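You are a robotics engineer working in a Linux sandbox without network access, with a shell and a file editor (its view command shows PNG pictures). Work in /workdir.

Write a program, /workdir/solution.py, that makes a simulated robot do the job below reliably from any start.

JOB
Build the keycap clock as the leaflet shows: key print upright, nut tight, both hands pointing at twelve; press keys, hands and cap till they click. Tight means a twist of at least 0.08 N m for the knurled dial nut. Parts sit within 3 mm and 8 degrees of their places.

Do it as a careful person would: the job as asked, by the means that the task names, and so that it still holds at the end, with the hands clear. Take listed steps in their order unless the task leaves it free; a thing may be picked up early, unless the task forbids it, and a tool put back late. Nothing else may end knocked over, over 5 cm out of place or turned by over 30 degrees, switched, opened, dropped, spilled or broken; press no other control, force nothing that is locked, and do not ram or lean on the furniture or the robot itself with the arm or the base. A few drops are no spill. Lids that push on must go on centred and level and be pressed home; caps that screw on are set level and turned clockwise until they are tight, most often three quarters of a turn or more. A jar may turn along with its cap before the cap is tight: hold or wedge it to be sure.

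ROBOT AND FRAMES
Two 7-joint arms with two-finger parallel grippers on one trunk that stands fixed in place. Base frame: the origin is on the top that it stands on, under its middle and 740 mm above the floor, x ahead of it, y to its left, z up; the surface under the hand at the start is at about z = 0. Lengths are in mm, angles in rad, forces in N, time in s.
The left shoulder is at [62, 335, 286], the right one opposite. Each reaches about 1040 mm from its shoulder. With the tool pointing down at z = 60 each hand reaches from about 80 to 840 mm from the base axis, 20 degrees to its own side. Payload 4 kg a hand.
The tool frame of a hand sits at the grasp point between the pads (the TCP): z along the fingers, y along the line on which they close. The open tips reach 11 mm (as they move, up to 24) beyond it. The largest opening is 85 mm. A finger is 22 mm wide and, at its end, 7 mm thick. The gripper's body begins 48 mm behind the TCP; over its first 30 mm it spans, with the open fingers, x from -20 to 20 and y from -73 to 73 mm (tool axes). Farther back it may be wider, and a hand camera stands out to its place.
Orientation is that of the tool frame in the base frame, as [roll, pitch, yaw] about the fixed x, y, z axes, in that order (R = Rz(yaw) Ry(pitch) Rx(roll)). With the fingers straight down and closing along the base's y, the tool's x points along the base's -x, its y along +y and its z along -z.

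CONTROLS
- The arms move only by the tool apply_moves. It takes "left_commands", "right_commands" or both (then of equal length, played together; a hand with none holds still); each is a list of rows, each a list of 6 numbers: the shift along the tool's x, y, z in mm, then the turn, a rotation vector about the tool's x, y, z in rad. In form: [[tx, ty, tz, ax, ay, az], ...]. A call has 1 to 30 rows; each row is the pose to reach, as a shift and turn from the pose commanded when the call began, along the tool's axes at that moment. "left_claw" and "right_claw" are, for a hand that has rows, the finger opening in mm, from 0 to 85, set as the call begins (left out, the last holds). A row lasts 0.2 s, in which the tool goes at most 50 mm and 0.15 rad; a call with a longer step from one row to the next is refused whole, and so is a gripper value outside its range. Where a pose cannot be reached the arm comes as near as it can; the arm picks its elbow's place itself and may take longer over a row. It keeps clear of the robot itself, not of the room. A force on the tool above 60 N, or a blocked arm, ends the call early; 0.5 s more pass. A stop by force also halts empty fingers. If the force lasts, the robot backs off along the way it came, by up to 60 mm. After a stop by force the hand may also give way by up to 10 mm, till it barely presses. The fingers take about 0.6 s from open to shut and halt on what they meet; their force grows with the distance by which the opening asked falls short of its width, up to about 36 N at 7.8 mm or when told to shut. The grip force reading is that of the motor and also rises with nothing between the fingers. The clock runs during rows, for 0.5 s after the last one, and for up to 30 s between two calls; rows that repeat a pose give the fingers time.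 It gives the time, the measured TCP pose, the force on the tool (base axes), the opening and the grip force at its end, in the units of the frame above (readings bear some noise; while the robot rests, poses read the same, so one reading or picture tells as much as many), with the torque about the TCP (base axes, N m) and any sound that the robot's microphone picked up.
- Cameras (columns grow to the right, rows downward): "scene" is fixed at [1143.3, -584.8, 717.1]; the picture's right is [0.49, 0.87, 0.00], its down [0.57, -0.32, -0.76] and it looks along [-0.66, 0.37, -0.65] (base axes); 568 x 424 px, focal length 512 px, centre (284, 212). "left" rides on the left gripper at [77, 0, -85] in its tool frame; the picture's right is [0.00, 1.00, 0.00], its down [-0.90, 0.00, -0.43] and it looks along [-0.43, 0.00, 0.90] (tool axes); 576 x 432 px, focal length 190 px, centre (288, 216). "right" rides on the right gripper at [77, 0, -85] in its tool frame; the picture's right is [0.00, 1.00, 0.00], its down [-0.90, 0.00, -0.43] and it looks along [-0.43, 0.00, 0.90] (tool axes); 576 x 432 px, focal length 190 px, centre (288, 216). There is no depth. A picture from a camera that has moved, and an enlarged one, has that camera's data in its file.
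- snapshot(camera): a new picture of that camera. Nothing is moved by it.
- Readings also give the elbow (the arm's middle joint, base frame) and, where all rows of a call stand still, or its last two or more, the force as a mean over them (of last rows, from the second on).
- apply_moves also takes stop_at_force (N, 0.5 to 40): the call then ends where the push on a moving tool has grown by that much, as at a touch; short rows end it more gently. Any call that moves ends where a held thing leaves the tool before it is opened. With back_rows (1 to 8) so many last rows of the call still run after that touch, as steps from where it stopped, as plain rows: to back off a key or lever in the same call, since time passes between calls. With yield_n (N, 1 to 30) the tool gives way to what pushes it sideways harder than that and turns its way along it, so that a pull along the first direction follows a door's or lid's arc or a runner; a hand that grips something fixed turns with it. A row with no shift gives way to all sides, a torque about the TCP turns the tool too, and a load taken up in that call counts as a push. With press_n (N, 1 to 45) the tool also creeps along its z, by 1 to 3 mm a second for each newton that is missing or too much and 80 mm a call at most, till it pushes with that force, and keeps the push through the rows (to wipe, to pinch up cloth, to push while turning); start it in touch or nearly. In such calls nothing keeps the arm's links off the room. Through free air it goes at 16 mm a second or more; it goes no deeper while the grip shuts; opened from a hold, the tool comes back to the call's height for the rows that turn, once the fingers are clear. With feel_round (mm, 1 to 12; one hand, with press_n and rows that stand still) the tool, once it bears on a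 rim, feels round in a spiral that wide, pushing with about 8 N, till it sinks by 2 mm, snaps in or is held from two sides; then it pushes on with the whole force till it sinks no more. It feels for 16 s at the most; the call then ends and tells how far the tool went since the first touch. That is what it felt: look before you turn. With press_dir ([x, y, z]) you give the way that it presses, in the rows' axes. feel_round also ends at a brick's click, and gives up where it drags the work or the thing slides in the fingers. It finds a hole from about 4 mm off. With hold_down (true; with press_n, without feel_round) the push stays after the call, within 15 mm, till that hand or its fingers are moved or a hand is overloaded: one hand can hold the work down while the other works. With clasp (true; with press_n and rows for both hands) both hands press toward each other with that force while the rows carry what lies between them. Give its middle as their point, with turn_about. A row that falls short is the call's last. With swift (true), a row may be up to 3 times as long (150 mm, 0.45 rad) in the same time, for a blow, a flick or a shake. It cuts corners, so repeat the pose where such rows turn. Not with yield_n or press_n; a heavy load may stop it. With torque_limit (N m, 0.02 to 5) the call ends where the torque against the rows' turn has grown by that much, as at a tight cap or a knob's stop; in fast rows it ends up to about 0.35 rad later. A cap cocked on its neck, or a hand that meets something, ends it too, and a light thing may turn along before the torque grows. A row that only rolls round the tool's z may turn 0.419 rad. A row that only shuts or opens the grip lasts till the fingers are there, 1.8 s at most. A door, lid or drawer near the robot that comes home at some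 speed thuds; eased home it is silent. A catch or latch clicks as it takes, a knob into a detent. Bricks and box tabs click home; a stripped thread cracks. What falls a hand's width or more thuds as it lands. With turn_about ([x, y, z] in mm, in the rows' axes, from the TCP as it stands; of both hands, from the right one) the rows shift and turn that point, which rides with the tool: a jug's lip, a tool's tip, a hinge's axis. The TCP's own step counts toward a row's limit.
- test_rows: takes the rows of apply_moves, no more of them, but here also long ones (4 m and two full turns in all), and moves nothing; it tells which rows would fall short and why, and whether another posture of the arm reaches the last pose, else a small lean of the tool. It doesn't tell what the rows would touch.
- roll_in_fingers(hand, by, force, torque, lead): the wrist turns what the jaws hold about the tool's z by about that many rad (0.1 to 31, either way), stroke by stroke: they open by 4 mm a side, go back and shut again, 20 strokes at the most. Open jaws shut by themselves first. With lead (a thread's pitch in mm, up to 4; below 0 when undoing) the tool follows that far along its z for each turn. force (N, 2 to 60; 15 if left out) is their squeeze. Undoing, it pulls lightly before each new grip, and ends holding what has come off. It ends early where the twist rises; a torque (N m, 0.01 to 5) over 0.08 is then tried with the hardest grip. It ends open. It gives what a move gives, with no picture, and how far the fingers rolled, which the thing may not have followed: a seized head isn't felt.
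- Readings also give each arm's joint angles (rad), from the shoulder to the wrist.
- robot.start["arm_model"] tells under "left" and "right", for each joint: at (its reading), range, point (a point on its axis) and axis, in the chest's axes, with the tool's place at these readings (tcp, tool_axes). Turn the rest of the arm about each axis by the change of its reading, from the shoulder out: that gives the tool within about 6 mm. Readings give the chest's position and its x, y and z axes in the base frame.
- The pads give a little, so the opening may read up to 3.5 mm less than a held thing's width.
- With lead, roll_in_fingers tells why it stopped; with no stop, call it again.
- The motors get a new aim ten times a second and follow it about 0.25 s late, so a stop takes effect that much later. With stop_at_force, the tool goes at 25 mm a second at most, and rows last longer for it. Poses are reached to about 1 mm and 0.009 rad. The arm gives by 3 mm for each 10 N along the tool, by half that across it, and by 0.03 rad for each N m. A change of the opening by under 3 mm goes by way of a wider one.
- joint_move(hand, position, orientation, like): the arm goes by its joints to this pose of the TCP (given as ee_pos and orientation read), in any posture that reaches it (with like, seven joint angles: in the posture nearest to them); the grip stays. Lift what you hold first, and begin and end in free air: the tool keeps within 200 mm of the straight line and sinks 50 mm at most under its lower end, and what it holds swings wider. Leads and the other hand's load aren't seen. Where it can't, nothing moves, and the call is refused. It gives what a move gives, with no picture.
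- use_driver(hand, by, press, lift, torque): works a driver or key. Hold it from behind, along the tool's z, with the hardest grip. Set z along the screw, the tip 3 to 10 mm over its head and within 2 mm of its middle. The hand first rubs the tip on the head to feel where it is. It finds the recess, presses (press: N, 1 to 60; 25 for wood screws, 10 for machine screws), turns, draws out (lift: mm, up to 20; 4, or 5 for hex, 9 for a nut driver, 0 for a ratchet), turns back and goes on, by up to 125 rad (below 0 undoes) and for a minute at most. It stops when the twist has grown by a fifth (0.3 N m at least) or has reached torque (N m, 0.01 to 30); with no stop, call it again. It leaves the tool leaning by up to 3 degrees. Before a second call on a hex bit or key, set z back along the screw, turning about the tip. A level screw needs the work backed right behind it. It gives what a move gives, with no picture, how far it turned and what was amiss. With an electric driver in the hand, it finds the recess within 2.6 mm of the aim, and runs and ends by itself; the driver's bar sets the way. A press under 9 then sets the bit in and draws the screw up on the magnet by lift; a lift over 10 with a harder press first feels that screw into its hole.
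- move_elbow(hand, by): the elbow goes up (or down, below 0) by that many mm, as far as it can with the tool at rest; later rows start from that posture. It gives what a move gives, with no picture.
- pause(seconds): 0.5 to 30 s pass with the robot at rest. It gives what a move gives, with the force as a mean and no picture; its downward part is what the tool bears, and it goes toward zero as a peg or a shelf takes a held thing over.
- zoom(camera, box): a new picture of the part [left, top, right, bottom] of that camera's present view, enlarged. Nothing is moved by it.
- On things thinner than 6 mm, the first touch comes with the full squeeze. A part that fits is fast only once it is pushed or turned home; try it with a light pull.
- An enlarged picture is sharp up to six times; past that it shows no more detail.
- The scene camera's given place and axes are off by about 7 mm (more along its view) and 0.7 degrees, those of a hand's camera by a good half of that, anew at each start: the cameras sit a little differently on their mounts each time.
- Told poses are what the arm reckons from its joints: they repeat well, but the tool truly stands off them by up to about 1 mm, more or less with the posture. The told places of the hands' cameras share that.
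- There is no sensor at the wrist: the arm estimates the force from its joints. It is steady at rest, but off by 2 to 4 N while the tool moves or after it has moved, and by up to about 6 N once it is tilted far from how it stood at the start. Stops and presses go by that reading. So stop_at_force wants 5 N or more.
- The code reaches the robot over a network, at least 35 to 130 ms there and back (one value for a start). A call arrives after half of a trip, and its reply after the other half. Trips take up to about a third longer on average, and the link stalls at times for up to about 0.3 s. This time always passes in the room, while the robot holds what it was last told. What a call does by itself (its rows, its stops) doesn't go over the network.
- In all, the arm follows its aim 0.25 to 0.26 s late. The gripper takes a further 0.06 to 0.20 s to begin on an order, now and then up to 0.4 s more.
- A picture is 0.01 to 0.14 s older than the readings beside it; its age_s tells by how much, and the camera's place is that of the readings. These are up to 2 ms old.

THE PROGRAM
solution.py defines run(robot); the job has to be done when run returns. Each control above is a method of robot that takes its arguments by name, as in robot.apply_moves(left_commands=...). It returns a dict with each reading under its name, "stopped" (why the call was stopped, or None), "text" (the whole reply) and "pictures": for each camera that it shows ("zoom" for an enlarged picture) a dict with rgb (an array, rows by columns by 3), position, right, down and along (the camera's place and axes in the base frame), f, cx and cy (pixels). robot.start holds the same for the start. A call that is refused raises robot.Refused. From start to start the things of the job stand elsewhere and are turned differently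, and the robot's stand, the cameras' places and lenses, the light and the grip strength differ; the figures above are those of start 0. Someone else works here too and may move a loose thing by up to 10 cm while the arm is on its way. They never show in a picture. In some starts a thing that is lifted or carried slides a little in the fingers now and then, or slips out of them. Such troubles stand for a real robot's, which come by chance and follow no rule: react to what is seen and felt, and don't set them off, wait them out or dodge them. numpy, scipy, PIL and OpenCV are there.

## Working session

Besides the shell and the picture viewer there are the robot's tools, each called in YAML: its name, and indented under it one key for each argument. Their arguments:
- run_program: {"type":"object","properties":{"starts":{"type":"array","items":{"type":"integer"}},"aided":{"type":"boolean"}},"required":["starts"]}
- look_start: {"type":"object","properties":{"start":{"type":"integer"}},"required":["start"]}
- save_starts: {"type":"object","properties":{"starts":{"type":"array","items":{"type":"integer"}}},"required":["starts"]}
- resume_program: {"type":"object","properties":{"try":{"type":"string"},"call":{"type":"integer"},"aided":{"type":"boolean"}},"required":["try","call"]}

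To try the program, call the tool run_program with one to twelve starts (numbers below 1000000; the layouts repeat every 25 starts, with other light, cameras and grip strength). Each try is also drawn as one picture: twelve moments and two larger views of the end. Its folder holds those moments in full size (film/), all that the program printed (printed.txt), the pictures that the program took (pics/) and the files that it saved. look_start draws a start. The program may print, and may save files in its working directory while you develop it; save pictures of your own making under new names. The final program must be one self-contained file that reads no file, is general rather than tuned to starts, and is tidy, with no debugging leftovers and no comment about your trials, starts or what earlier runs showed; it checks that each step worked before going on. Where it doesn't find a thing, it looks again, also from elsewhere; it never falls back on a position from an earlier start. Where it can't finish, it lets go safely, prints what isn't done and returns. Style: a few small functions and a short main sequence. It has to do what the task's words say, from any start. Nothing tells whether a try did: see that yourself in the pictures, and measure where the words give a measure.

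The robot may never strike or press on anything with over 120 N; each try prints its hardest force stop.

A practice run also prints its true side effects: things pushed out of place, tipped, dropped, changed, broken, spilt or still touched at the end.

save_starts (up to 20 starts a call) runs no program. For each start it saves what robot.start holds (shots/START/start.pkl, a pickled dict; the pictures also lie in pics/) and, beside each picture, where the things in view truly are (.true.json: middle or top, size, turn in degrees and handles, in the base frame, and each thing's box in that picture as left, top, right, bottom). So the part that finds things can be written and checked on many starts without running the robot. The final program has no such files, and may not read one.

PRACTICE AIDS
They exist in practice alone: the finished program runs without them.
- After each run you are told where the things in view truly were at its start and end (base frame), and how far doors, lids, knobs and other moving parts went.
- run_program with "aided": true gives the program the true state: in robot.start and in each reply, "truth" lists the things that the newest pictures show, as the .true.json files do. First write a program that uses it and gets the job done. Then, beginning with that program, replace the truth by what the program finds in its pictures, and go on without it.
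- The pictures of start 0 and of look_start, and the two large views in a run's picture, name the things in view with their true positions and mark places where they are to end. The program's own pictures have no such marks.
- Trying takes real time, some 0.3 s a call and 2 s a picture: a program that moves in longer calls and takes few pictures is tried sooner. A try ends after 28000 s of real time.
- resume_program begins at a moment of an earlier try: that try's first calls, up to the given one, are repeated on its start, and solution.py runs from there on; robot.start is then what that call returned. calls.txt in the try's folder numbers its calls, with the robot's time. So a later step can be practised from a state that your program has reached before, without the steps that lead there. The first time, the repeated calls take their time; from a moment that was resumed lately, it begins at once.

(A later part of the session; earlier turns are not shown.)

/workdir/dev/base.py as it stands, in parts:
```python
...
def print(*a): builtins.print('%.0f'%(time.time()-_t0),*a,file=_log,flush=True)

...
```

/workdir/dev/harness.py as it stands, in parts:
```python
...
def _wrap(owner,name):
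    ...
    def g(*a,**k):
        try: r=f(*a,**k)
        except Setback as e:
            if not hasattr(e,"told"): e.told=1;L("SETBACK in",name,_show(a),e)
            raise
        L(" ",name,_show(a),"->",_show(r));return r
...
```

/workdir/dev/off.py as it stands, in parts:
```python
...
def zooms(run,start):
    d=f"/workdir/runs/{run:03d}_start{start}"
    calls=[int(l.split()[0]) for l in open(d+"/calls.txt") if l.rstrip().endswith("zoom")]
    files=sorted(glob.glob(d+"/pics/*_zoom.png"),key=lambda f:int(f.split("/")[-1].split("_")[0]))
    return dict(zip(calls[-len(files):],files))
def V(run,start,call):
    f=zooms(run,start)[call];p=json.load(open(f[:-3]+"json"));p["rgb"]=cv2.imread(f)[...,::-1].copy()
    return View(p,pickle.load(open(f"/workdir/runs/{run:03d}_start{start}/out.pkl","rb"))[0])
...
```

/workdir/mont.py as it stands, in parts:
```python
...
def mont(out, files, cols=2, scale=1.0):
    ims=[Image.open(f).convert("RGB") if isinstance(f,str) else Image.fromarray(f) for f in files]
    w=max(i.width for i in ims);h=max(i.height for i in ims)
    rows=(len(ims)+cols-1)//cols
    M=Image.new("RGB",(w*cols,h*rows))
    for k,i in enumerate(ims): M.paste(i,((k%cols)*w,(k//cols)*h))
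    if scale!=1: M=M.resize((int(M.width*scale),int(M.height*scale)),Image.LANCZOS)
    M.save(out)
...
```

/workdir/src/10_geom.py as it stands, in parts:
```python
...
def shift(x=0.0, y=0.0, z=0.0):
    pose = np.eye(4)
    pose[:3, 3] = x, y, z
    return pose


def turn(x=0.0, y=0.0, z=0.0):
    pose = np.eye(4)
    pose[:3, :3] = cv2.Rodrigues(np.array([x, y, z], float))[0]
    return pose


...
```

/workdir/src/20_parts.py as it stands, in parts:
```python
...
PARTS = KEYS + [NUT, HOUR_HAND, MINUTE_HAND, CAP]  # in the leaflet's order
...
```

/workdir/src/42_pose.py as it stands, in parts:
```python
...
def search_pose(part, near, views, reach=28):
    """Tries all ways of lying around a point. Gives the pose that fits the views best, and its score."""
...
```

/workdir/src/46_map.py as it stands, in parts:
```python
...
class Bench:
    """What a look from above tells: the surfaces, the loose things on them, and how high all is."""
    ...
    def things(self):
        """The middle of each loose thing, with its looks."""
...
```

run_program:
  starts: [11,6,36]
  aided: true

```text
start 11: the program ran to its end; ended at 1773 s after 1023 calls; force stops 0; side effects: none; picture: runs/018_start11/film.png
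truly, at the start (base frame, mm): round clock dial middle [525.0, -138.0, 38.0], turned -1.0 degrees; function keycap middle [704.0, -205.0, 16.0], turned 79.0 degrees; function keycap middle [300.0, -337.0, 8.0], turned -164.0 degrees; function keycap middle [829.0, -276.0, 16.0], turned 158.0 degrees; function keycap middle [269.0, -217.0, 16.0], turned -155.0 degrees; function keycap middle [389.0, -315.0, 16.0], turned 10.0 degrees; function keycap middle [738.0, -133.0, 16.0], turned -52.0 degrees; function keycap middle [305.0, -184.0, 16.0], turned 2.0 degrees; function keycap middle [864.0, -193.0, 16.0], turned -176.0 degrees; function keycap middle [663.0, -275.0, 16.0], turned -82.0 degrees; function keycap middle [352.0, -197.0, 16.0], turned -109.0 degrees; function keycap middle [744.0, -261.0, 16.0], turned 1.0 degrees; function keycap middle [189.0, -346.0, 7.0], turned -21.0 degrees; knurled dial nut middle [356.0, -95.0, 14.0], turned -1.0 degrees; hour hand middle [219.0, -98.0, 13.0], turned 92.0 degrees; minute hand middle [741.0, -77.0, 13.0], turned -116.0 degrees
truly, at the end (base frame, mm): round clock dial middle [525.0, -138.0, 38.0], turned -1.0 degrees; function keycap middle [704.0, -205.0, 16.0], turned 79.0 degrees; function keycap middle [300.0, -337.0, 8.0], turned -164.0 degrees; function keycap middle [829.0, -276.0, 16.0], turned 158.0 degrees; function keycap middle [269.0, -217.0, 16.0], turned -155.0 degrees; function keycap middle [389.0, -315.0, 16.0], turned 10.0 degrees; function keycap middle [738.0, -133.0, 16.0], turned -52.0 degrees; function keycap middle [305.0, -184.0, 16.0], turned 2.0 degrees; function keycap middle [864.0, -193.0, 16.0], turned -176.0 degrees; function keycap middle [664.0, -276.0, 16.0], turned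 -80.0 degrees; function keycap middle [351.0, -197.0, 16.0], turned -109.0 degrees; function keycap middle [744.0, -261.0, 16.0], turned 1.0 degrees; function keycap middle [189.0, -346.0, 7.0], turned -21.0 degrees; knurled dial nut middle [381.0, -149.0, 14.0], turned 6.0 degrees; hour hand middle [424.0, -43.0, 13.0], turned -44.0 degrees; minute hand middle [404.0, -268.0, 13.0], turned 105.0 degrees

start 6: the program ran to its end; ended at 1836 s after 1279 calls; force stops 0; side effects: none; picture: runs/018_start6/film.png
truly, at the start (base frame, mm): round clock dial middle [527.0, -131.0, 38.0], turned -174.0 degrees; function keycap middle [664.0, -194.0, 16.0], turned 5.0 degrees; function keycap middle [276.0, -229.0, 16.0], turned -85.0 degrees; function keycap middle [807.0, -228.0, 16.0], turned 83.0 degrees; function keycap middle [248.0, -169.0, 16.0], turned 14.0 degrees; function keycap middle [357.0, -247.0, 16.0], turned -22.0 degrees; function keycap middle [760.0, -209.0, 16.0], turned 126.0 degrees; function keycap middle [318.0, -190.0, 16.0], turned -108.0 degrees; function keycap middle [798.0, -184.0, 16.0], turned 26.0 degrees; function keycap middle [668.0, -344.0, 7.0], turned 91.0 degrees; function keycap middle [368.0, -170.0, 16.0], turned -10.0 degrees; function keycap middle [757.0, -325.0, 12.0], turned -39.0 degrees; function keycap middle [224.0, -341.0, 7.0], turned -90.0 degrees; knurled dial nut middle [370.0, -121.0, 14.0], turned -175.0 degrees; hour hand middle [279.0, -71.0, 13.0], turned -1.0 degrees; minute hand middle [711.0, -143.0, 13.0], turned -75.0 degrees
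truly, at the end (base frame, mm): round clock dial middle [527.0, -131.0, 38.0], turned -174.0 degrees; function keycap middle [664.0, -194.0, 16.0], turned 5.0 degrees; function keycap middle [276.0, -229.0, 16.0], turned -85.0 degrees; function keycap middle [807.0, -228.0, 16.0], turned 83.0 degrees; function keycap middle [248.0, -169.0, 16.0], turned 14.0 degrees; function keycap middle [357.0, -247.0, 16.0], turned -22.0 degrees; function keycap middle [760.0, -209.0, 16.0], turned 126.0 degrees; function keycap middle [318.0, -190.0, 16.0], turned -108.0 degrees; function keycap middle [798.0, -184.0, 16.0], turned 26.0 degrees; function keycap middle [668.0, -344.0, 7.0], turned 91.0 degrees; function keycap middle [368.0, -170.0, 16.0], turned -10.0 degrees; function keycap middle [757.0, -325.0, 12.0], turned -39.0 degrees; function keycap middle [224.0, -341.0, 7.0], turned -90.0 degrees; knurled dial nut middle [382.0, -115.0, 14.0], turned -172.0 degrees; hour hand middle [624.0, -237.0, 13.0], turned -75.0 degrees; minute hand middle [449.0, -214.0, 27.0], turned -73.0 degrees

start 36: the program ran to its end; ended at 999 s after 713 calls; force stops 0; side effects: none; picture: runs/018_start36/film.png
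truly, at the start (base frame, mm): round clock dial middle [525.0, -138.0, 38.0], turned -1.0 degrees; function keycap middle [704.0, -205.0, 16.0], turned 79.0 degrees; function keycap middle [300.0, -337.0, 8.0], turned -164.0 degrees; function keycap middle [829.0, -276.0, 16.0], turned 158.0 degrees; function keycap middle [269.0, -217.0, 16.0], turned -155.0 degrees; function keycap middle [389.0, -315.0, 16.0], turned 10.0 degrees; function keycap middle [738.0, -133.0, 16.0], turned -52.0 degrees; function keycap middle [305.0, -184.0, 16.0], turned 2.0 degrees; function keycap middle [864.0, -193.0, 16.0], turned -176.0 degrees; function keycap middle [663.0, -275.0, 16.0], turned -82.0 degrees; function keycap middle [352.0, -197.0, 16.0], turned -109.0 degrees; function keycap middle [744.0, -261.0, 16.0], turned 1.0 degrees; function keycap middle [189.0, -346.0, 7.0], turned -21.0 degrees; knurled dial nut middle [356.0, -95.0, 14.0], turned -1.0 degrees; hour hand middle [219.0, -98.0, 13.0], turned 92.0 degrees; minute hand middle [741.0, -77.0, 13.0], turned -116.0 degrees
truly, at the end (base frame, mm): round clock dial middle [525.0, -138.0, 38.0], turned -1.0 degrees; function keycap middle [704.0, -205.0, 16.0], turned 79.0 degrees; function keycap middle [300.0, -337.0, 8.0], turned -164.0 degrees; function keycap middle [829.0, -276.0, 16.0], turned 158.0 degrees; function keycap middle [269.0, -217.0, 16.0], turned -155.0 degrees; function keycap middle [389.0, -315.0, 16.0], turned 10.0 degrees; function keycap middle [738.0, -133.0, 16.0], turned -52.0 degrees; function keycap middle [305.0, -184.0, 16.0], turned 2.0 degrees; function keycap middle [864.0, -193.0, 16.0], turned -176.0 degrees; function keycap middle [663.0, -275.0, 16.0], turned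 -82.0 degrees; function keycap middle [351.0, -197.0, 16.0], turned -109.0 degrees; function keycap middle [744.0, -261.0, 16.0], turned 1.0 degrees; function keycap middle [189.0, -346.0, 7.0], turned -21.0 degrees; knurled dial nut middle [403.0, -48.0, 14.0], turned 23.0 degrees; hour hand middle [571.0, -276.0, 13.0], turned 90.0 degrees; minute hand middle [405.0, -111.0, 13.0], turned -61.0 degrees
```

```bash
cd /workdir && for s in 11 6; do echo "== $s"; grep -E "SETB|SLIDE" runs/018_start$s/log.txt | sed -E 's/^ *[0-9]+ //; /SETB/s/\[[^]]*\]//g; s/ +/ /g; s/SETBACK in/!/; s/SLIDE //; s/stopped in row.*left the tool.*/LEFT/' | cut -c1-110 | awk '{k=$0; sub(/^#[0-9]+ /,"",k); if(k==p){n++}else{if(n)print "  x"n; n=0; print}; p=k}'; done; grep -c SETB runs/018_start36/log.txt; grep SLIDE runs/018_start36/log.txt | sed -E 's/.*yaw (.*) tilt (.*) \| fit .*\] /\1,\2,/' | tr '\n' ';'
```

```text
== 11
#47 ! pick (-,dial nut,,,) it is no longer where it was seen
#69 dial nut w 22.3 22.3 d [-0.17 0.76 0.2 ] yaw 14 tilt 0 | fit [-0.32 0.54] -8.1 0.72
#95 hour hand w 18.0 18.0 d [ 0.11 0.77 -0.26] yaw 0 tilt 0 | fit [ 0.32 -0.01] -0.1 0.87
#120 minute hand w 14.8 14.8 d [-0.41 0.05 -0.26] yaw 0 tilt 1 | fit [-0.51 -0.05] 0.2 0.90
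#184 hour hand w 18.0 18.0 d [-0.11 0.22 -0.4 ] yaw -0 tilt 0 | fit [-0.15 0.76] -0.1 0.87
#208 minute hand w 14.8 4.3 d [-15.35 -7.49 -48.1 ] yaw -178 tilt 173 | fit [-0.95 1.25] 5.5 0.34
#209 ! set_down (-) LEFT
#239 ! inspect (-,minute hand,) it was not found
#261 minute hand w 14.8 14.8 d [ 0.1 0.14 -0.04] yaw 0 tilt 0 | fit [-0.29 0.24] -0.1 0.87
#277 ! choose_grip (cap,,,-) there is no room to grip it
  x7
#395 dial nut w 22.0 21.2 d [0.3 0.22 0.3 ] yaw -9 tilt 0 | fit [-0.18 0.27] -15.7 0.68
#420 hour hand w 18.0 0.0 d [-13.25 -2.82 -46.25] yaw -7 tilt 0 | fit [2.52 0.54] -3.3 0.40
#421 ! set_down (-) LEFT
#434 ! inspect (-,hour hand,) it was not found
#472 hour hand w 18.0 18.0 d [-0.05 0.03 -0.8 ] yaw 0 tilt 0 | fit [-0.2 0.52] -0.3 0.86
#496 minute hand w 14.8 14.8 d [-0.38 -0.01 0.7 ] yaw 0 tilt 1 | fit [-0.62 0.34] -0.2 0.85
#512 ! choose_grip (cap,,,-) there is no room to grip it
  x7
#630 hour hand w 18.0 18.0 d [-0.7 0.39 0.28] yaw 1 tilt 0 | fit [-0.82 0.68] 0.8 0.86
#654 minute hand w 14.8 14.8 d [-0.74 0.85 0.29] yaw -0 tilt 0 | fit [-0.27 0.28] 0.3 0.86
#704 dial nut w 21.2 21.2 d [0.36 0.27 0.5 ] yaw 82 tilt 0 | fit [-0.22 -0.53] -15.1 0.68
#728 hour hand w 18.0 18.0 d [0.23 0.69 0.16] yaw 1 tilt 0 | fit [0.06 0.5 ] 0.6 0.87
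#752 minute hand w 14.8 14.8 d [-0.04 0.5 -0.6 ] yaw 1 tilt 0 | fit [-0.27 0.05] 0.4 0.83
#800 hour hand w 18.0 18.0 d [-0.54 0.47 0.06] yaw 1 tilt 0 | fit [-0.32 0.49] 0.5 0.89
#824 minute hand w 14.8 14.8 d [-0.07 -0.41 -0.6 ] yaw 1 tilt 0 | fit [-0.43 -0.93] 0.2 0.84
#874 dial nut w 21.2 21.2 d [ 0.42 -0.43 -0.5 ] yaw 7 tilt 0 | fit [0.73 0.5 ] 3.1 0.66
#898 hour hand w 18.0 18.0 d [-0.14 0.43 0.7 ] yaw 0 tilt 0 | fit [-0.07 0.07] 0.2 0.88
#922 minute hand w 14.8 14.8 d [ 0.17 -0.05 -1.16] yaw 0 tilt 0 | fit [-0.07 -0.96] 0.2 0.80
#970 hour hand w 18.0 18.0 d [-0.22 1.58 -0.44] yaw 1 tilt 0 | fit [-0.31 1.23] 0.7 0.86
#994 minute hand w 14.8 14.8 d [-0.22 0.09 -0.5 ] yaw -0 tilt 0 | fit [-0.01 -0.41] 0.0 0.87
== 6
#32 dial nut w 22.4 22.4 d [0.05 1.2 0.5 ] yaw -18 tilt 0 | fit [-0.37 -0.06] 24.3 0.76
#50 ! pick (-,hour hand,,,) it is no longer where it was seen
#73 hour hand w 18.0 18.0 d [-0.01 0.88 0.26] yaw 0 tilt 0 | fit [-0.39 -0.64] 0.3 0.84
#97 minute hand w 14.8 14.8 d [-1.07 0.82 -0.1 ] yaw 1 tilt 0 | fit [-0.31 -1.38] 0.5 0.81
#120 ! set_down (-) LEFT
#166 hour hand w 18.0 18.0 d [-0.09 0.76 1.04] yaw 1 tilt 0 | fit [ 0.06 -0.53] 0.5 0.83
#190 minute hand w 14.8 14.8 d [-5.83 0.42 0.51] yaw 11 tilt 2 | fit [-0.36 -1.06] 11.2 0.79
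#239 dial nut w 21.2 21.2 d [-0.55 -0.97 0.1 ] yaw -172 tilt 0 | fit [0. 0.13] 21.5 0.73
#263 hour hand w 18.0 18.0 d [-0.61 1.51 0.14] yaw 1 tilt 0 | fit [-0.34 -0.45] -0.1 0.84
#279 ! inspect (-,minute hand,) it was not found
  x7
#422 hour hand w 18.0 18.0 d [-0.3 0.41 0.36] yaw 0 tilt 0 | fit [-0.25 -1.1 ] -0.1 0.81
#438 ! inspect (-,minute hand,) it was not found
  x7
#580 dial nut w 21.2 21.2 d [ 0.5 -1.44 1.3 ] yaw -173 tilt 0 | fit [-0.83 -0.03] 2.0 0.69
#604 hour hand w 18.0 18.0 d [-0.56 1.71 0.14] yaw 1 tilt 0 | fit [-0.27 0.48] 0.9 0.76
#620 ! inspect (-,minute hand,) it was not found
  x7
#764 hour hand w 18.0 18.0 d [-0.24 0.4 -0.13] yaw 1 tilt 0 | fit [-0.33 -0.95] 0.2 0.81
#780 ! inspect (-,minute hand,) it was not found
  x7
#922 dial nut w 21.2 21.2 d [ 0.52 -0.8 1.5 ] yaw -172 tilt 0 | fit [-0.22 0.37] 2.4 0.70
#946 hour hand w 18.0 18.0 d [-0.62 0.78 0.7 ] yaw 1 tilt 0 | fit [-0.63 -0.42] 0.4 0.83
#947 ! set_down (-) LEFT
#960 ! inspect (-,hour hand,) it was not found
#983 hour hand w 18.0 18.0 d [-0.92 1.72 -0.26] yaw 1 tilt 0 | fit [-0.66 0.27] 0.2 0.84
#999 ! inspect (-,minute hand,) it was not found
  x7
#1140 hour hand w 18.0 18.0 d [-0.9 0.85 0.36] yaw 1 tilt 0 | fit [-0.35 -0.41] 0.4 0.78
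#1156 ! inspect (-,minute hand,) it was not found
0
-0,0,-2.8 0.87;0,0,-0.1 0.88;-1,0,-0.7 0.89;-9,2,-8.8 0.83;-1,0,-0.7 0.89;-140,1,2.9 0.78;-0,0,0.3 0.86;-0,0,-0.4 0.87;1,0,0.4 0.87;-1,0,-0.9 0.88;11,0,-3.1 0.71;-0,1,0.2 0.86;-0,0,-0.5 0.86;-0,0,-0.1 0.87;-1,1,-0.9 0.87;22,0,3.0 0.77;-0,0,-0.3 0.88;-0,0,-0.6 0.87;-0,1,0.2 0.87;-0,0,-0.2 0.89;
```

```bash
cd /workdir && ./lg 018 6 191 199 | cut -c1-150; ./lg 018 6 270 279 | grep -v "F \[" | cut -c1-150;  ./lg 018 11 205 260 | grep -E "^#20[5-9]|likel|search|choose|SETB|set_d" | cut -c1-200; cat > dev/t4.py <<'EOF'
from off import *
z=[c for c in zooms(18,11) if c<=277];print(z[-6:])
vs=[V(18,11,c) for c in z[-5:-2]]
dial=shift(525.3,-147.3,33.4)@turn(z=np.radians(-1.2))
b=Bench(vs,dial,[])
im=np.uint8(np.dstack([b.board*100+b.loose*150]*3));im[...,2]=np.clip(b.fixed*2,0,255)
z6=[c for c in zooms(18,6) if c<=279]
mont("tmp/a.png",[cv2.resize(im,None,fx=.6,fy=.6),vs[2].rgb]+[V(18,6,c).rgb for c in z6[-2:]],2,.7)
EOF
python dev/t4.py
```

```text
#191 13 {} t 288.3 [423.1, -222.2, 104.2] F [-1.4, 1.0, -0.6] M 0.06 w 14.8 
#192 3 {} t 289.5 [422.7, -222.2, 50.6] F [-1.0, 0.0, 0.4] M 0.09 w 14.4 
#193 1 {sf8} t 290.6 [424.1, -222.6, 36.7] F [-0.8, -2.2, 3.0] M -0.06 w 14.4 
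#194 1 {c26.4} t 291.6 [422.9, -221.8, 35.4] F [-0.9, 0.5, 1.5] M 0.05 w 27.2 
#195 2 {} t 292.6 [423.1, -222.4, 70.9] F [-0.3, 1.4, -0.1] M 0.04 w 27.2 
#195 set_down (-) -> [ 423. -222. 15.11]
#196 3 {} t 293.7 [422.8, -221.7, 139.9] F [-1.4, 0.9, -0.8] M 0.12 w 27.2 
#197 13 {c85.0} t 296.9 [519.6, -175.0, 380.1] F [-1.4, 0.0, -0.5] M 0.05 w 85.2 
#198 . joint 0 {} t 298.0 [519.5, -175.0, 379.7] F [-1.4, 0.5, 0.2] M 0.07 w 85.2 
#274 fit track_dial [526.5 -119.1 33.1 | yaw -174.8 tilt 0.0] 0.96 d [-0.37 -0.38 0. 0. 0. 0. ] ([527.0, -131.0, 38.0], -174.0, 0)
#274 likeliest_place (minute hand) -> [ 456.76 -207.78 15.11]
#279 search_pose (minute hand,[ 456.76 -207.78 15.11],(-)) -> ([466.5 -194.8 8.1 | yaw 120.3 tilt 2.5],0.33)
#279 SETBACK in inspect (minute hand,[ 456.76 -207.78 15.11]) it was not found
#205 3 {} t 315.8 [411.8, -55.9, 103.3] F [0.3, 0.7, -0.5] M 0.0 w 14.8 
#206 9 {} t 318.1 [525.1, -148.0, 104.3] F [-0.3, -0.3, 0.2] M 0.02 w 4.3 
#208 fit track_dial [525.1 -147.5 33.3 | yaw -1.1 tilt 0.0] 0.74 d [-0.14 0.57 0. 0. 0. -0. ] ([525.0, -138.0, 38.0], -1.0, 0)
#208 fit cycle [524.1 -146.7 78.8 | yaw 4.2 tilt 0.2] 0.34 d [-0.95 1.25 0. 0. 0. 0.1 ] ([510.0, -126.0, 35.0], -179.0, 173)
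#208 SLIDE minute hand w 14.8 4.3 d [-15.35 -7.49 -48.1 ] yaw -178 tilt 173 | fit [-0.95 1.25] 5.5 0.34
#209 14 {} t 320.0 [525.0, -148.0, 104.6] F [-1.4, 0.1, -0.6] M 0.06 w 0.0 STOP stopped in row 1 (right hand): the held thing left the tool; the commanded pose is now the measured one 
#209 SETBACK in set_down (-) stopped in row 1 (right hand): the held thing left the tool; the commanded pose is now the measured one
#218 likeliest_place (minute hand) -> [ 510.66 -153.37 39.33]
#223 search_pose (minute hand,[ 510.66 -153.37 39.33],(-)) -> ([510.6 -153.9 41.8 | yaw -179.3 tilt 172.6],0.86)
#223 choose_grip (minute hand,[510.6 -153.9 41.8 | yaw -179.3 tilt 172.6],[525.2 -148.3 33.3 | yaw -1.1 tilt 0.0],-) -> ([508.9 -161.6 60.1 | yaw 70.5 tilt 176.1],[-0.0 -9.9 -17.2 | yaw 90.0 tilt 10.0
#234 set_down (-) -> [ 407. -234. 15.33]
#239 search_pose (minute hand,[ 407. -234. 15.33],(-)) -> ([419.2 -235.8 10.0 | yaw 9.7 tilt 7.4],0.26)
#239 SETBACK in inspect (minute hand,[ 407. -234. 15.33]) it was not found
#247 likeliest_place (minute hand) -> [ 434.46 -247.09 15.33]
#252 search_pose (minute hand,[ 434.46 -247.09 15.33],(-)) -> ([434.0 -249.2 9.0 | yaw 16.7 tilt 0.8],0.93)
#252 choose_grip (minute hand,[434.0 -249.3 9.3 | yaw 16.7 tilt 0.0],[525.8 -147.6 33.3 | yaw -1.1 tilt 0.0],-) -> ([434.0 -249.3 34.8 | yaw -73.3 tilt 180.0],[0.0 -0.0 25.5 | yaw -90.0 tilt 180.0])
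[261, 270, 271, 272, 274, 277]
```

View /workdir/tmp/a.png

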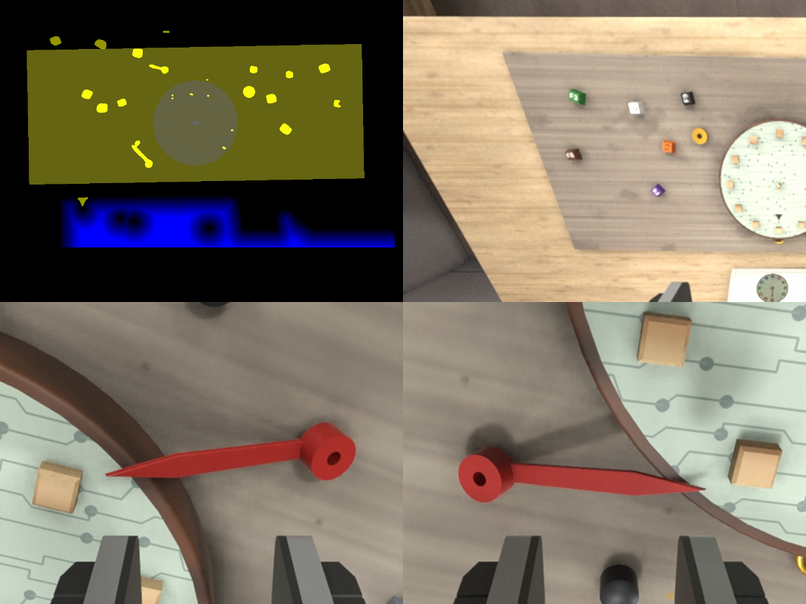

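```bash
cd /workdir && ./lg 018 11 128 277 | grep -E "\(cap" | cut -c1-200; cat > dev/t4.py <<'EOF'
from off import *
cv=[V(18,11,c) for c in (274,277)]
vs=[V(18,11,c) for c in (270,271,272)]
dial=shift(525.3,-147.3,33.4)@turn(z=np.radians(-1.2))
b=Bench(vs,dial,[])
print([(p,l) for p,l in b.things() if abs(p[0]-390)<50 and p[1]>-130])
mont("tmp/a.png",[v.rgb for v in cv],2,.6)
EOF
python dev/t4.py
```

```text
#131 likeliest_place (cap) -> [794.48 -37.17 15.33]
#137 search_pose (cap,[794.48 -37.17 15.33],(-)) -> ([794.8 -34.8 9.0 | yaw -32.5 tilt 0.2],0.91)
#137 inspect (cap,[794.48 -37.17 15.33]) -> [794.8 -34.8 9.3 | yaw -32.5 tilt 0.0]
#137 choose_grip (cap,[794.8 -34.8 9.3 | yaw -32.5 tilt 0.0],[525.4 -148.2 33.3 | yaw -1.0 tilt 0.0],-) -> ([795.0 -34.7 36.6 | yaw 27.5 tilt 165.0],[0.1 0.2 27.3 | yaw 60.0 tilt 165.0])
#152 search_pose (cap,[ 609. -268. 15.33],(-)) -> ([608.5 -267.2 8.8 | yaw 10.5 tilt 0.2],0.93)
#152 inspect (cap,[ 609. -268. 15.33]) -> [608.5 -267.2 9.3 | yaw 10.5 tilt 0.0]
#152 choose_grip (cap,[608.5 -267.2 9.3 | yaw 10.5 tilt 0.0],[525.4 -148.2 33.3 | yaw -1.0 tilt 0.0],-) -> ([608.5 -267.2 34.8 | yaw 10.5 tilt 180.0],[0.0 0.0 25.5 | yaw 0.0 tilt 180.0])
#272 likeliest_place (cap) -> [ 661.5 -274.29 15.33]
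#277 search_pose (cap,[ 661.5 -274.29 15.33],(-)) -> ([671.7 -273.5 5.1 | yaw -81.0 tilt 89.8],0.61)
#277 inspect (cap,[ 661.5 -274.29 15.33]) -> [671.7 -273.5 5.1 | yaw -81.0 tilt 89.8]
#277 SETBACK in choose_grip (cap,[671.7 -273.5 5.1 | yaw -81.0 tilt 89.8],[525.2 -147.7 33.3 | yaw -1.1 tilt 0.0],-) there is no room to grip it
[(array([385.96, -97.6 ,  15.4 ]), array([-0.06,  0.1 , -0.67,  4.77, 65.86])), (array([385.11, -90.65,  15.4 ]), array([ 0.47,  0.02, -0.38,  4.49, 59.67])), (array([414.47, -53.86,  15.4 ]), array([ 0.68,  0.03, -0.37,  8.26, 61.77]))]
```

```bash
cd /workdir && cat > dev/scores.py <<'EOF'
import re,glob,sys,collections,numpy as np
S=collections.defaultdict(list)
for r in sys.argv[1:]:
  for f in glob.glob(f"runs/{r}_start*/log.txt"):
    for l in open(f):
        m=re.search(r"search_pose \(([^,]*),.*\],([0-9.]+)\)",l)
        if m: S[m[1]].append(float(m[2]))
        m=re.search(r" fit (\w+) \[.*?\] ([0-9.]+) d",l)
        if m: S[m[1]].append(float(m[2]))
for k,v in S.items(): print(k,len(v),np.sort(v)[:7],np.median(v))
EOF
python dev/scores.py 015 016; cat > dev/t4.py <<'EOF'
from off import *
for s in (0,3,8):
  log=open(f"runs/016_start{s}/log.txt").read()
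  for name in ("dial nut","hour hand","minute hand","cap"):
    m=list(re.finditer(r"#(\d+) +search_pose \(%s,\[(.*?)\]"%name,log))[-1]
    z=[c for c in zooms(16,s) if c<=int(m[1])][-2:];near=np.array(m[2].split(),float);vs=[V(16,s,c) for c in z]
    print(s,name,["%s %.2f"%(p.name[:4],search_pose(p,near,vs)[1]) for p in PARTS[11:]])
EOF
python dev/t4.py
```

```text
find_dial 234 [0.18 0.19 0.19 0.21 0.22 0.22 0.22] 0.82
key F1 12 [0.88 0.9  0.91 0.91 0.92 0.93 0.97] 0.95
pick 223 [0.02 0.09 0.1  0.54 0.6  0.61 0.64] 0.84
line_up 57 [0.53 0.61 0.64 0.65 0.66 0.66 0.67] 0.74
check 132 [0.65 0.67 0.67 0.68 0.68 0.68 0.7 ] 0.81
key F2 26 [0.23 0.4  0.67 0.69 0.83 0.85 0.87] 0.89
key F3 39 [0.2  0.41 0.43 0.68 0.74 0.75 0.78] 0.89
key F4 31 [0.18 0.26 0.3  0.75 0.77 0.8  0.81] 0.89
key F5 10 [0.81 0.83 0.83 0.9  0.93 0.95 0.95] 0.94
key F6 16 [0.08 0.2  0.22 0.3  0.88 0.88 0.89] 0.905
key F7 10 [0.82 0.84 0.88 0.88 0.91 0.92 0.93] 0.915
key F8 19 [0.29 0.77 0.78 0.79 0.8  0.81 0.82] 0.87
key F9 11 [0.74 0.76 0.8  0.82 0.84 0.91 0.92] 0.91
key F10 9 [0.8  0.82 0.83 0.86 0.87 0.89 0.9 ] 0.87
key F11 9 [0.81 0.82 0.88 0.88 0.89 0.89 0.95] 0.89
key F12 18 [0.79 0.8  0.8  0.8  0.81 0.82 0.83] 0.855
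dial nut 22 [0.04 0.08 0.09 0.79 0.8  0.8  0.83] 0.875
track_dial 1220 [0.32 0.32 0.33 0.33 0.33 0.33 0.34] 0.67
lower 99 [0.43 0.46 0.52 0.59 0.59 0.6  0.61] 0.74
hour hand 8 [0.11 0.9  0.91 0.92 0.93 0.93 0.93] 0.925
minute hand 6 [0.88 0.88 0.92 0.92 0.95 0.96] 0.92
cap 12 [0.15 0.88 0.91 0.92 0.92 0.92 0.92] 0.92
0 dial nut ['key  0.42', 'dial 0.89', 'hour 0.34', 'minu 0.30', 'cap 0.39']
0 hour hand ['key  0.40', 'dial 0.39', 'hour 0.93', 'minu 0.44', 'cap 0.49']
0 minute hand ['key  0.39', 'dial 0.31', 'hour 0.40', 'minu 0.88', 'cap 0.51']
0 cap ['key  0.34', 'dial 0.34', 'hour 0.32', 'minu 0.37', 'cap 0.92']
3 dial nut ['key  0.38', 'dial 0.88', 'hour 0.26', 'minu 0.25', 'cap 0.45']
3 hour hand ['key  0.39', 'dial 0.38', 'hour 0.96', 'minu 0.30', 'cap 0.48']
3 minute hand ['key  0.33', 'dial 0.34', 'hour 0.40', 'minu 0.92', 'cap 0.49']
3 cap ['key  0.31', 'dial 0.26', 'hour 0.25', 'minu 0.25', 'cap 0.94']
8 dial nut ['key  0.36', 'dial 0.90', 'hour 0.24', 'minu 0.25', 'cap 0.34']
8 hour hand ['key  0.39', 'dial 0.40', 'hour 0.93', 'minu 0.32', 'cap 0.43']
8 minute hand ['key  0.41', 'dial 0.33', 'hour 0.36', 'minu 0.88', 'cap 0.50']
8 cap ['key  0.29', 'dial 0.20', 'hour 0.24', 'minu 0.22', 'cap 0.93']
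```

```bash
cd /workdir && ./lg 016 11 171 184 | cut -c1-150; python - <<'EOF'
import re,glob
for f in sorted(glob.glob("runs/016_start*/log.txt")):
    out=[];home=None
    for l in open(f):
        m=re.search(r"lower \(-,([^,]*),.*-> \[\S+ \S+ (\S+)",l)
        if m: home=float(m[2]);first=None
        m=re.search(r"'press_n': (\d+)\} t \S+ \[\S+ \S+ (\S+)\]",l)
        if m and home:
            if first is None: first=float(m[2])-home
            if "snap" in l: out.append("%s(%.1f)"%(m[1],first))
        elif "heard: snap" in l: out.append("early")
    print(f[5:16],*out)
EOF
```

```text
#171 3 {} t 264.1 [376.4, -148.9, 75.8] F [0.1, -0.6, -0.3] M 0.06 w 16.9 
#172 20 {} t 268.7 [584.6, -187.2, 78.7] F [0.3, -0.1, 1.7] M 0.12 w 15.8 
#173 2 {} t 269.7 [594.2, -189.1, 79.0] F [0.6, 0.9, 0.1] M 0.01 w 15.8 
#175 fit track_dial [525.6 -147.3 33.4 | yaw -1.1 tilt 0.0] 0.73 d [-0.34 0.21 0. 0. 0. -0. ] ([526.0, -138.0, 38.0], -1.0, 0)
#175 fit lower [593.7 -190.9 49.5 | yaw -0.2 tilt 4.9] 0.75 d [-0.6 -1.7 -3.99 -0.03 0.08 0.01] ([594.0, -190.0, 58.0], -1.0, 6)
#176 2 {} t 270.9 [594.8, -188.1, 78.7] F [1.1, -0.8, -0.1] M -0.03 w 15.8 
#177 1 {sf6} t 272.3 [594.4, -188.0, 62.9] F [0.0, -0.4, 1.8] M 0.06 w 15.8 
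#177 lower (key F4,3) -> [594.1 -188.6 58.9 | yaw 88.9 tilt 180.0]
#178 6 {p5} t 274.0 [594.5, -188.2, 62.2] F [0.2, 1.1, 4.8] M 0.14 w 15.8 
#179 6 {p7} t 275.8 [594.7, -188.1, 62.1] F [-0.7, 0.5, 7.2] M 0.19 w 15.8 
#180 6 {p9} t 277.6 [594.7, -188.2, 62.0] F [-0.9, 0.4, 8.4] M 0.18 w 15.8 
#180 SETBACK in press_on (key F4) it does not go on
#181 3 {} t 278.7 [593.7, -188.2, 134.9] F [-0.2, 0.0, 0.5] M 0.11 w 15.8 
#182 1 {} t 279.5 [595.2, -188.0, 140.7] F [0.2, 0.1, -0.2] M -0.03 w 15.8 
#183 20 {c85.0} t 284.1 [468.9, -210.6, 331.8] F [0.9, -0.1, -0.5] M -0.09 w 85.0 
#184 4 {c85.0} t 285.4 [449.5, -214.1, 360.0] F [0.0, 0.0, 0.9] M -0.02 w 85.0 
016_start0/ 11(0.4) 11(1.5) 11(0.8) 9(1.2) 11(0.6) 11(0.0) 8(0.9) 9(1.1) 8(0.6) 9(1.0) 11(0.8) 9(0.8) 11(0.8) 5(0.1) 5(0.3) 11(1.5)
016_start11 9(0.8) 11(0.7) 9(0.5) 9(-0.1) 7(0.8) 9(0.1) 9(0.5) 14(-0.4) 11(0.4) 11(0.5) 9(0.4) 9(0.6) 5(-0.4) 5(-0.3) 9(1.3)
016_start2/ 11(0.7) 9(0.5) 9(0.5) 9(1.0) 7(0.2) 7(1.1) 11(0.0) 9(0.7) 9(0.4) 11(0.5) 9(0.3) 9(0.1) 5(-0.3) 5(0.3) 11(1.2)
016_start3/ 9(0.7) 11(0.4) 11(0.2) 9(0.5) 9(0.0) 9(0.2) 9(0.0) 7(0.7) 9(0.4) 11(0.8) 9(0.4) 9(0.2) 5(-0.4) 5(-0.1) 11(0.9)
016_start6/ 11(1.1) 7(0.4) 9(0.8) 11(0.7) 9(-0.2) 9(0.5) 9(0.5) 11(0.6) 9(0.5) 9(1.3) 9(0.4) 9(0.7) 5(-0.4) 5(-0.1) 7(0.5)
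016_start8/ 9(1.1) 9(0.6) 11(0.6) 11(0.7) 9(0.6) 11(1.0) 9(0.2) 9(0.7) 9(0.7) 11(0.5) 9(0.4) 11(-0.2) 5(-0.4) 5(0.4) 11(1.1)
```

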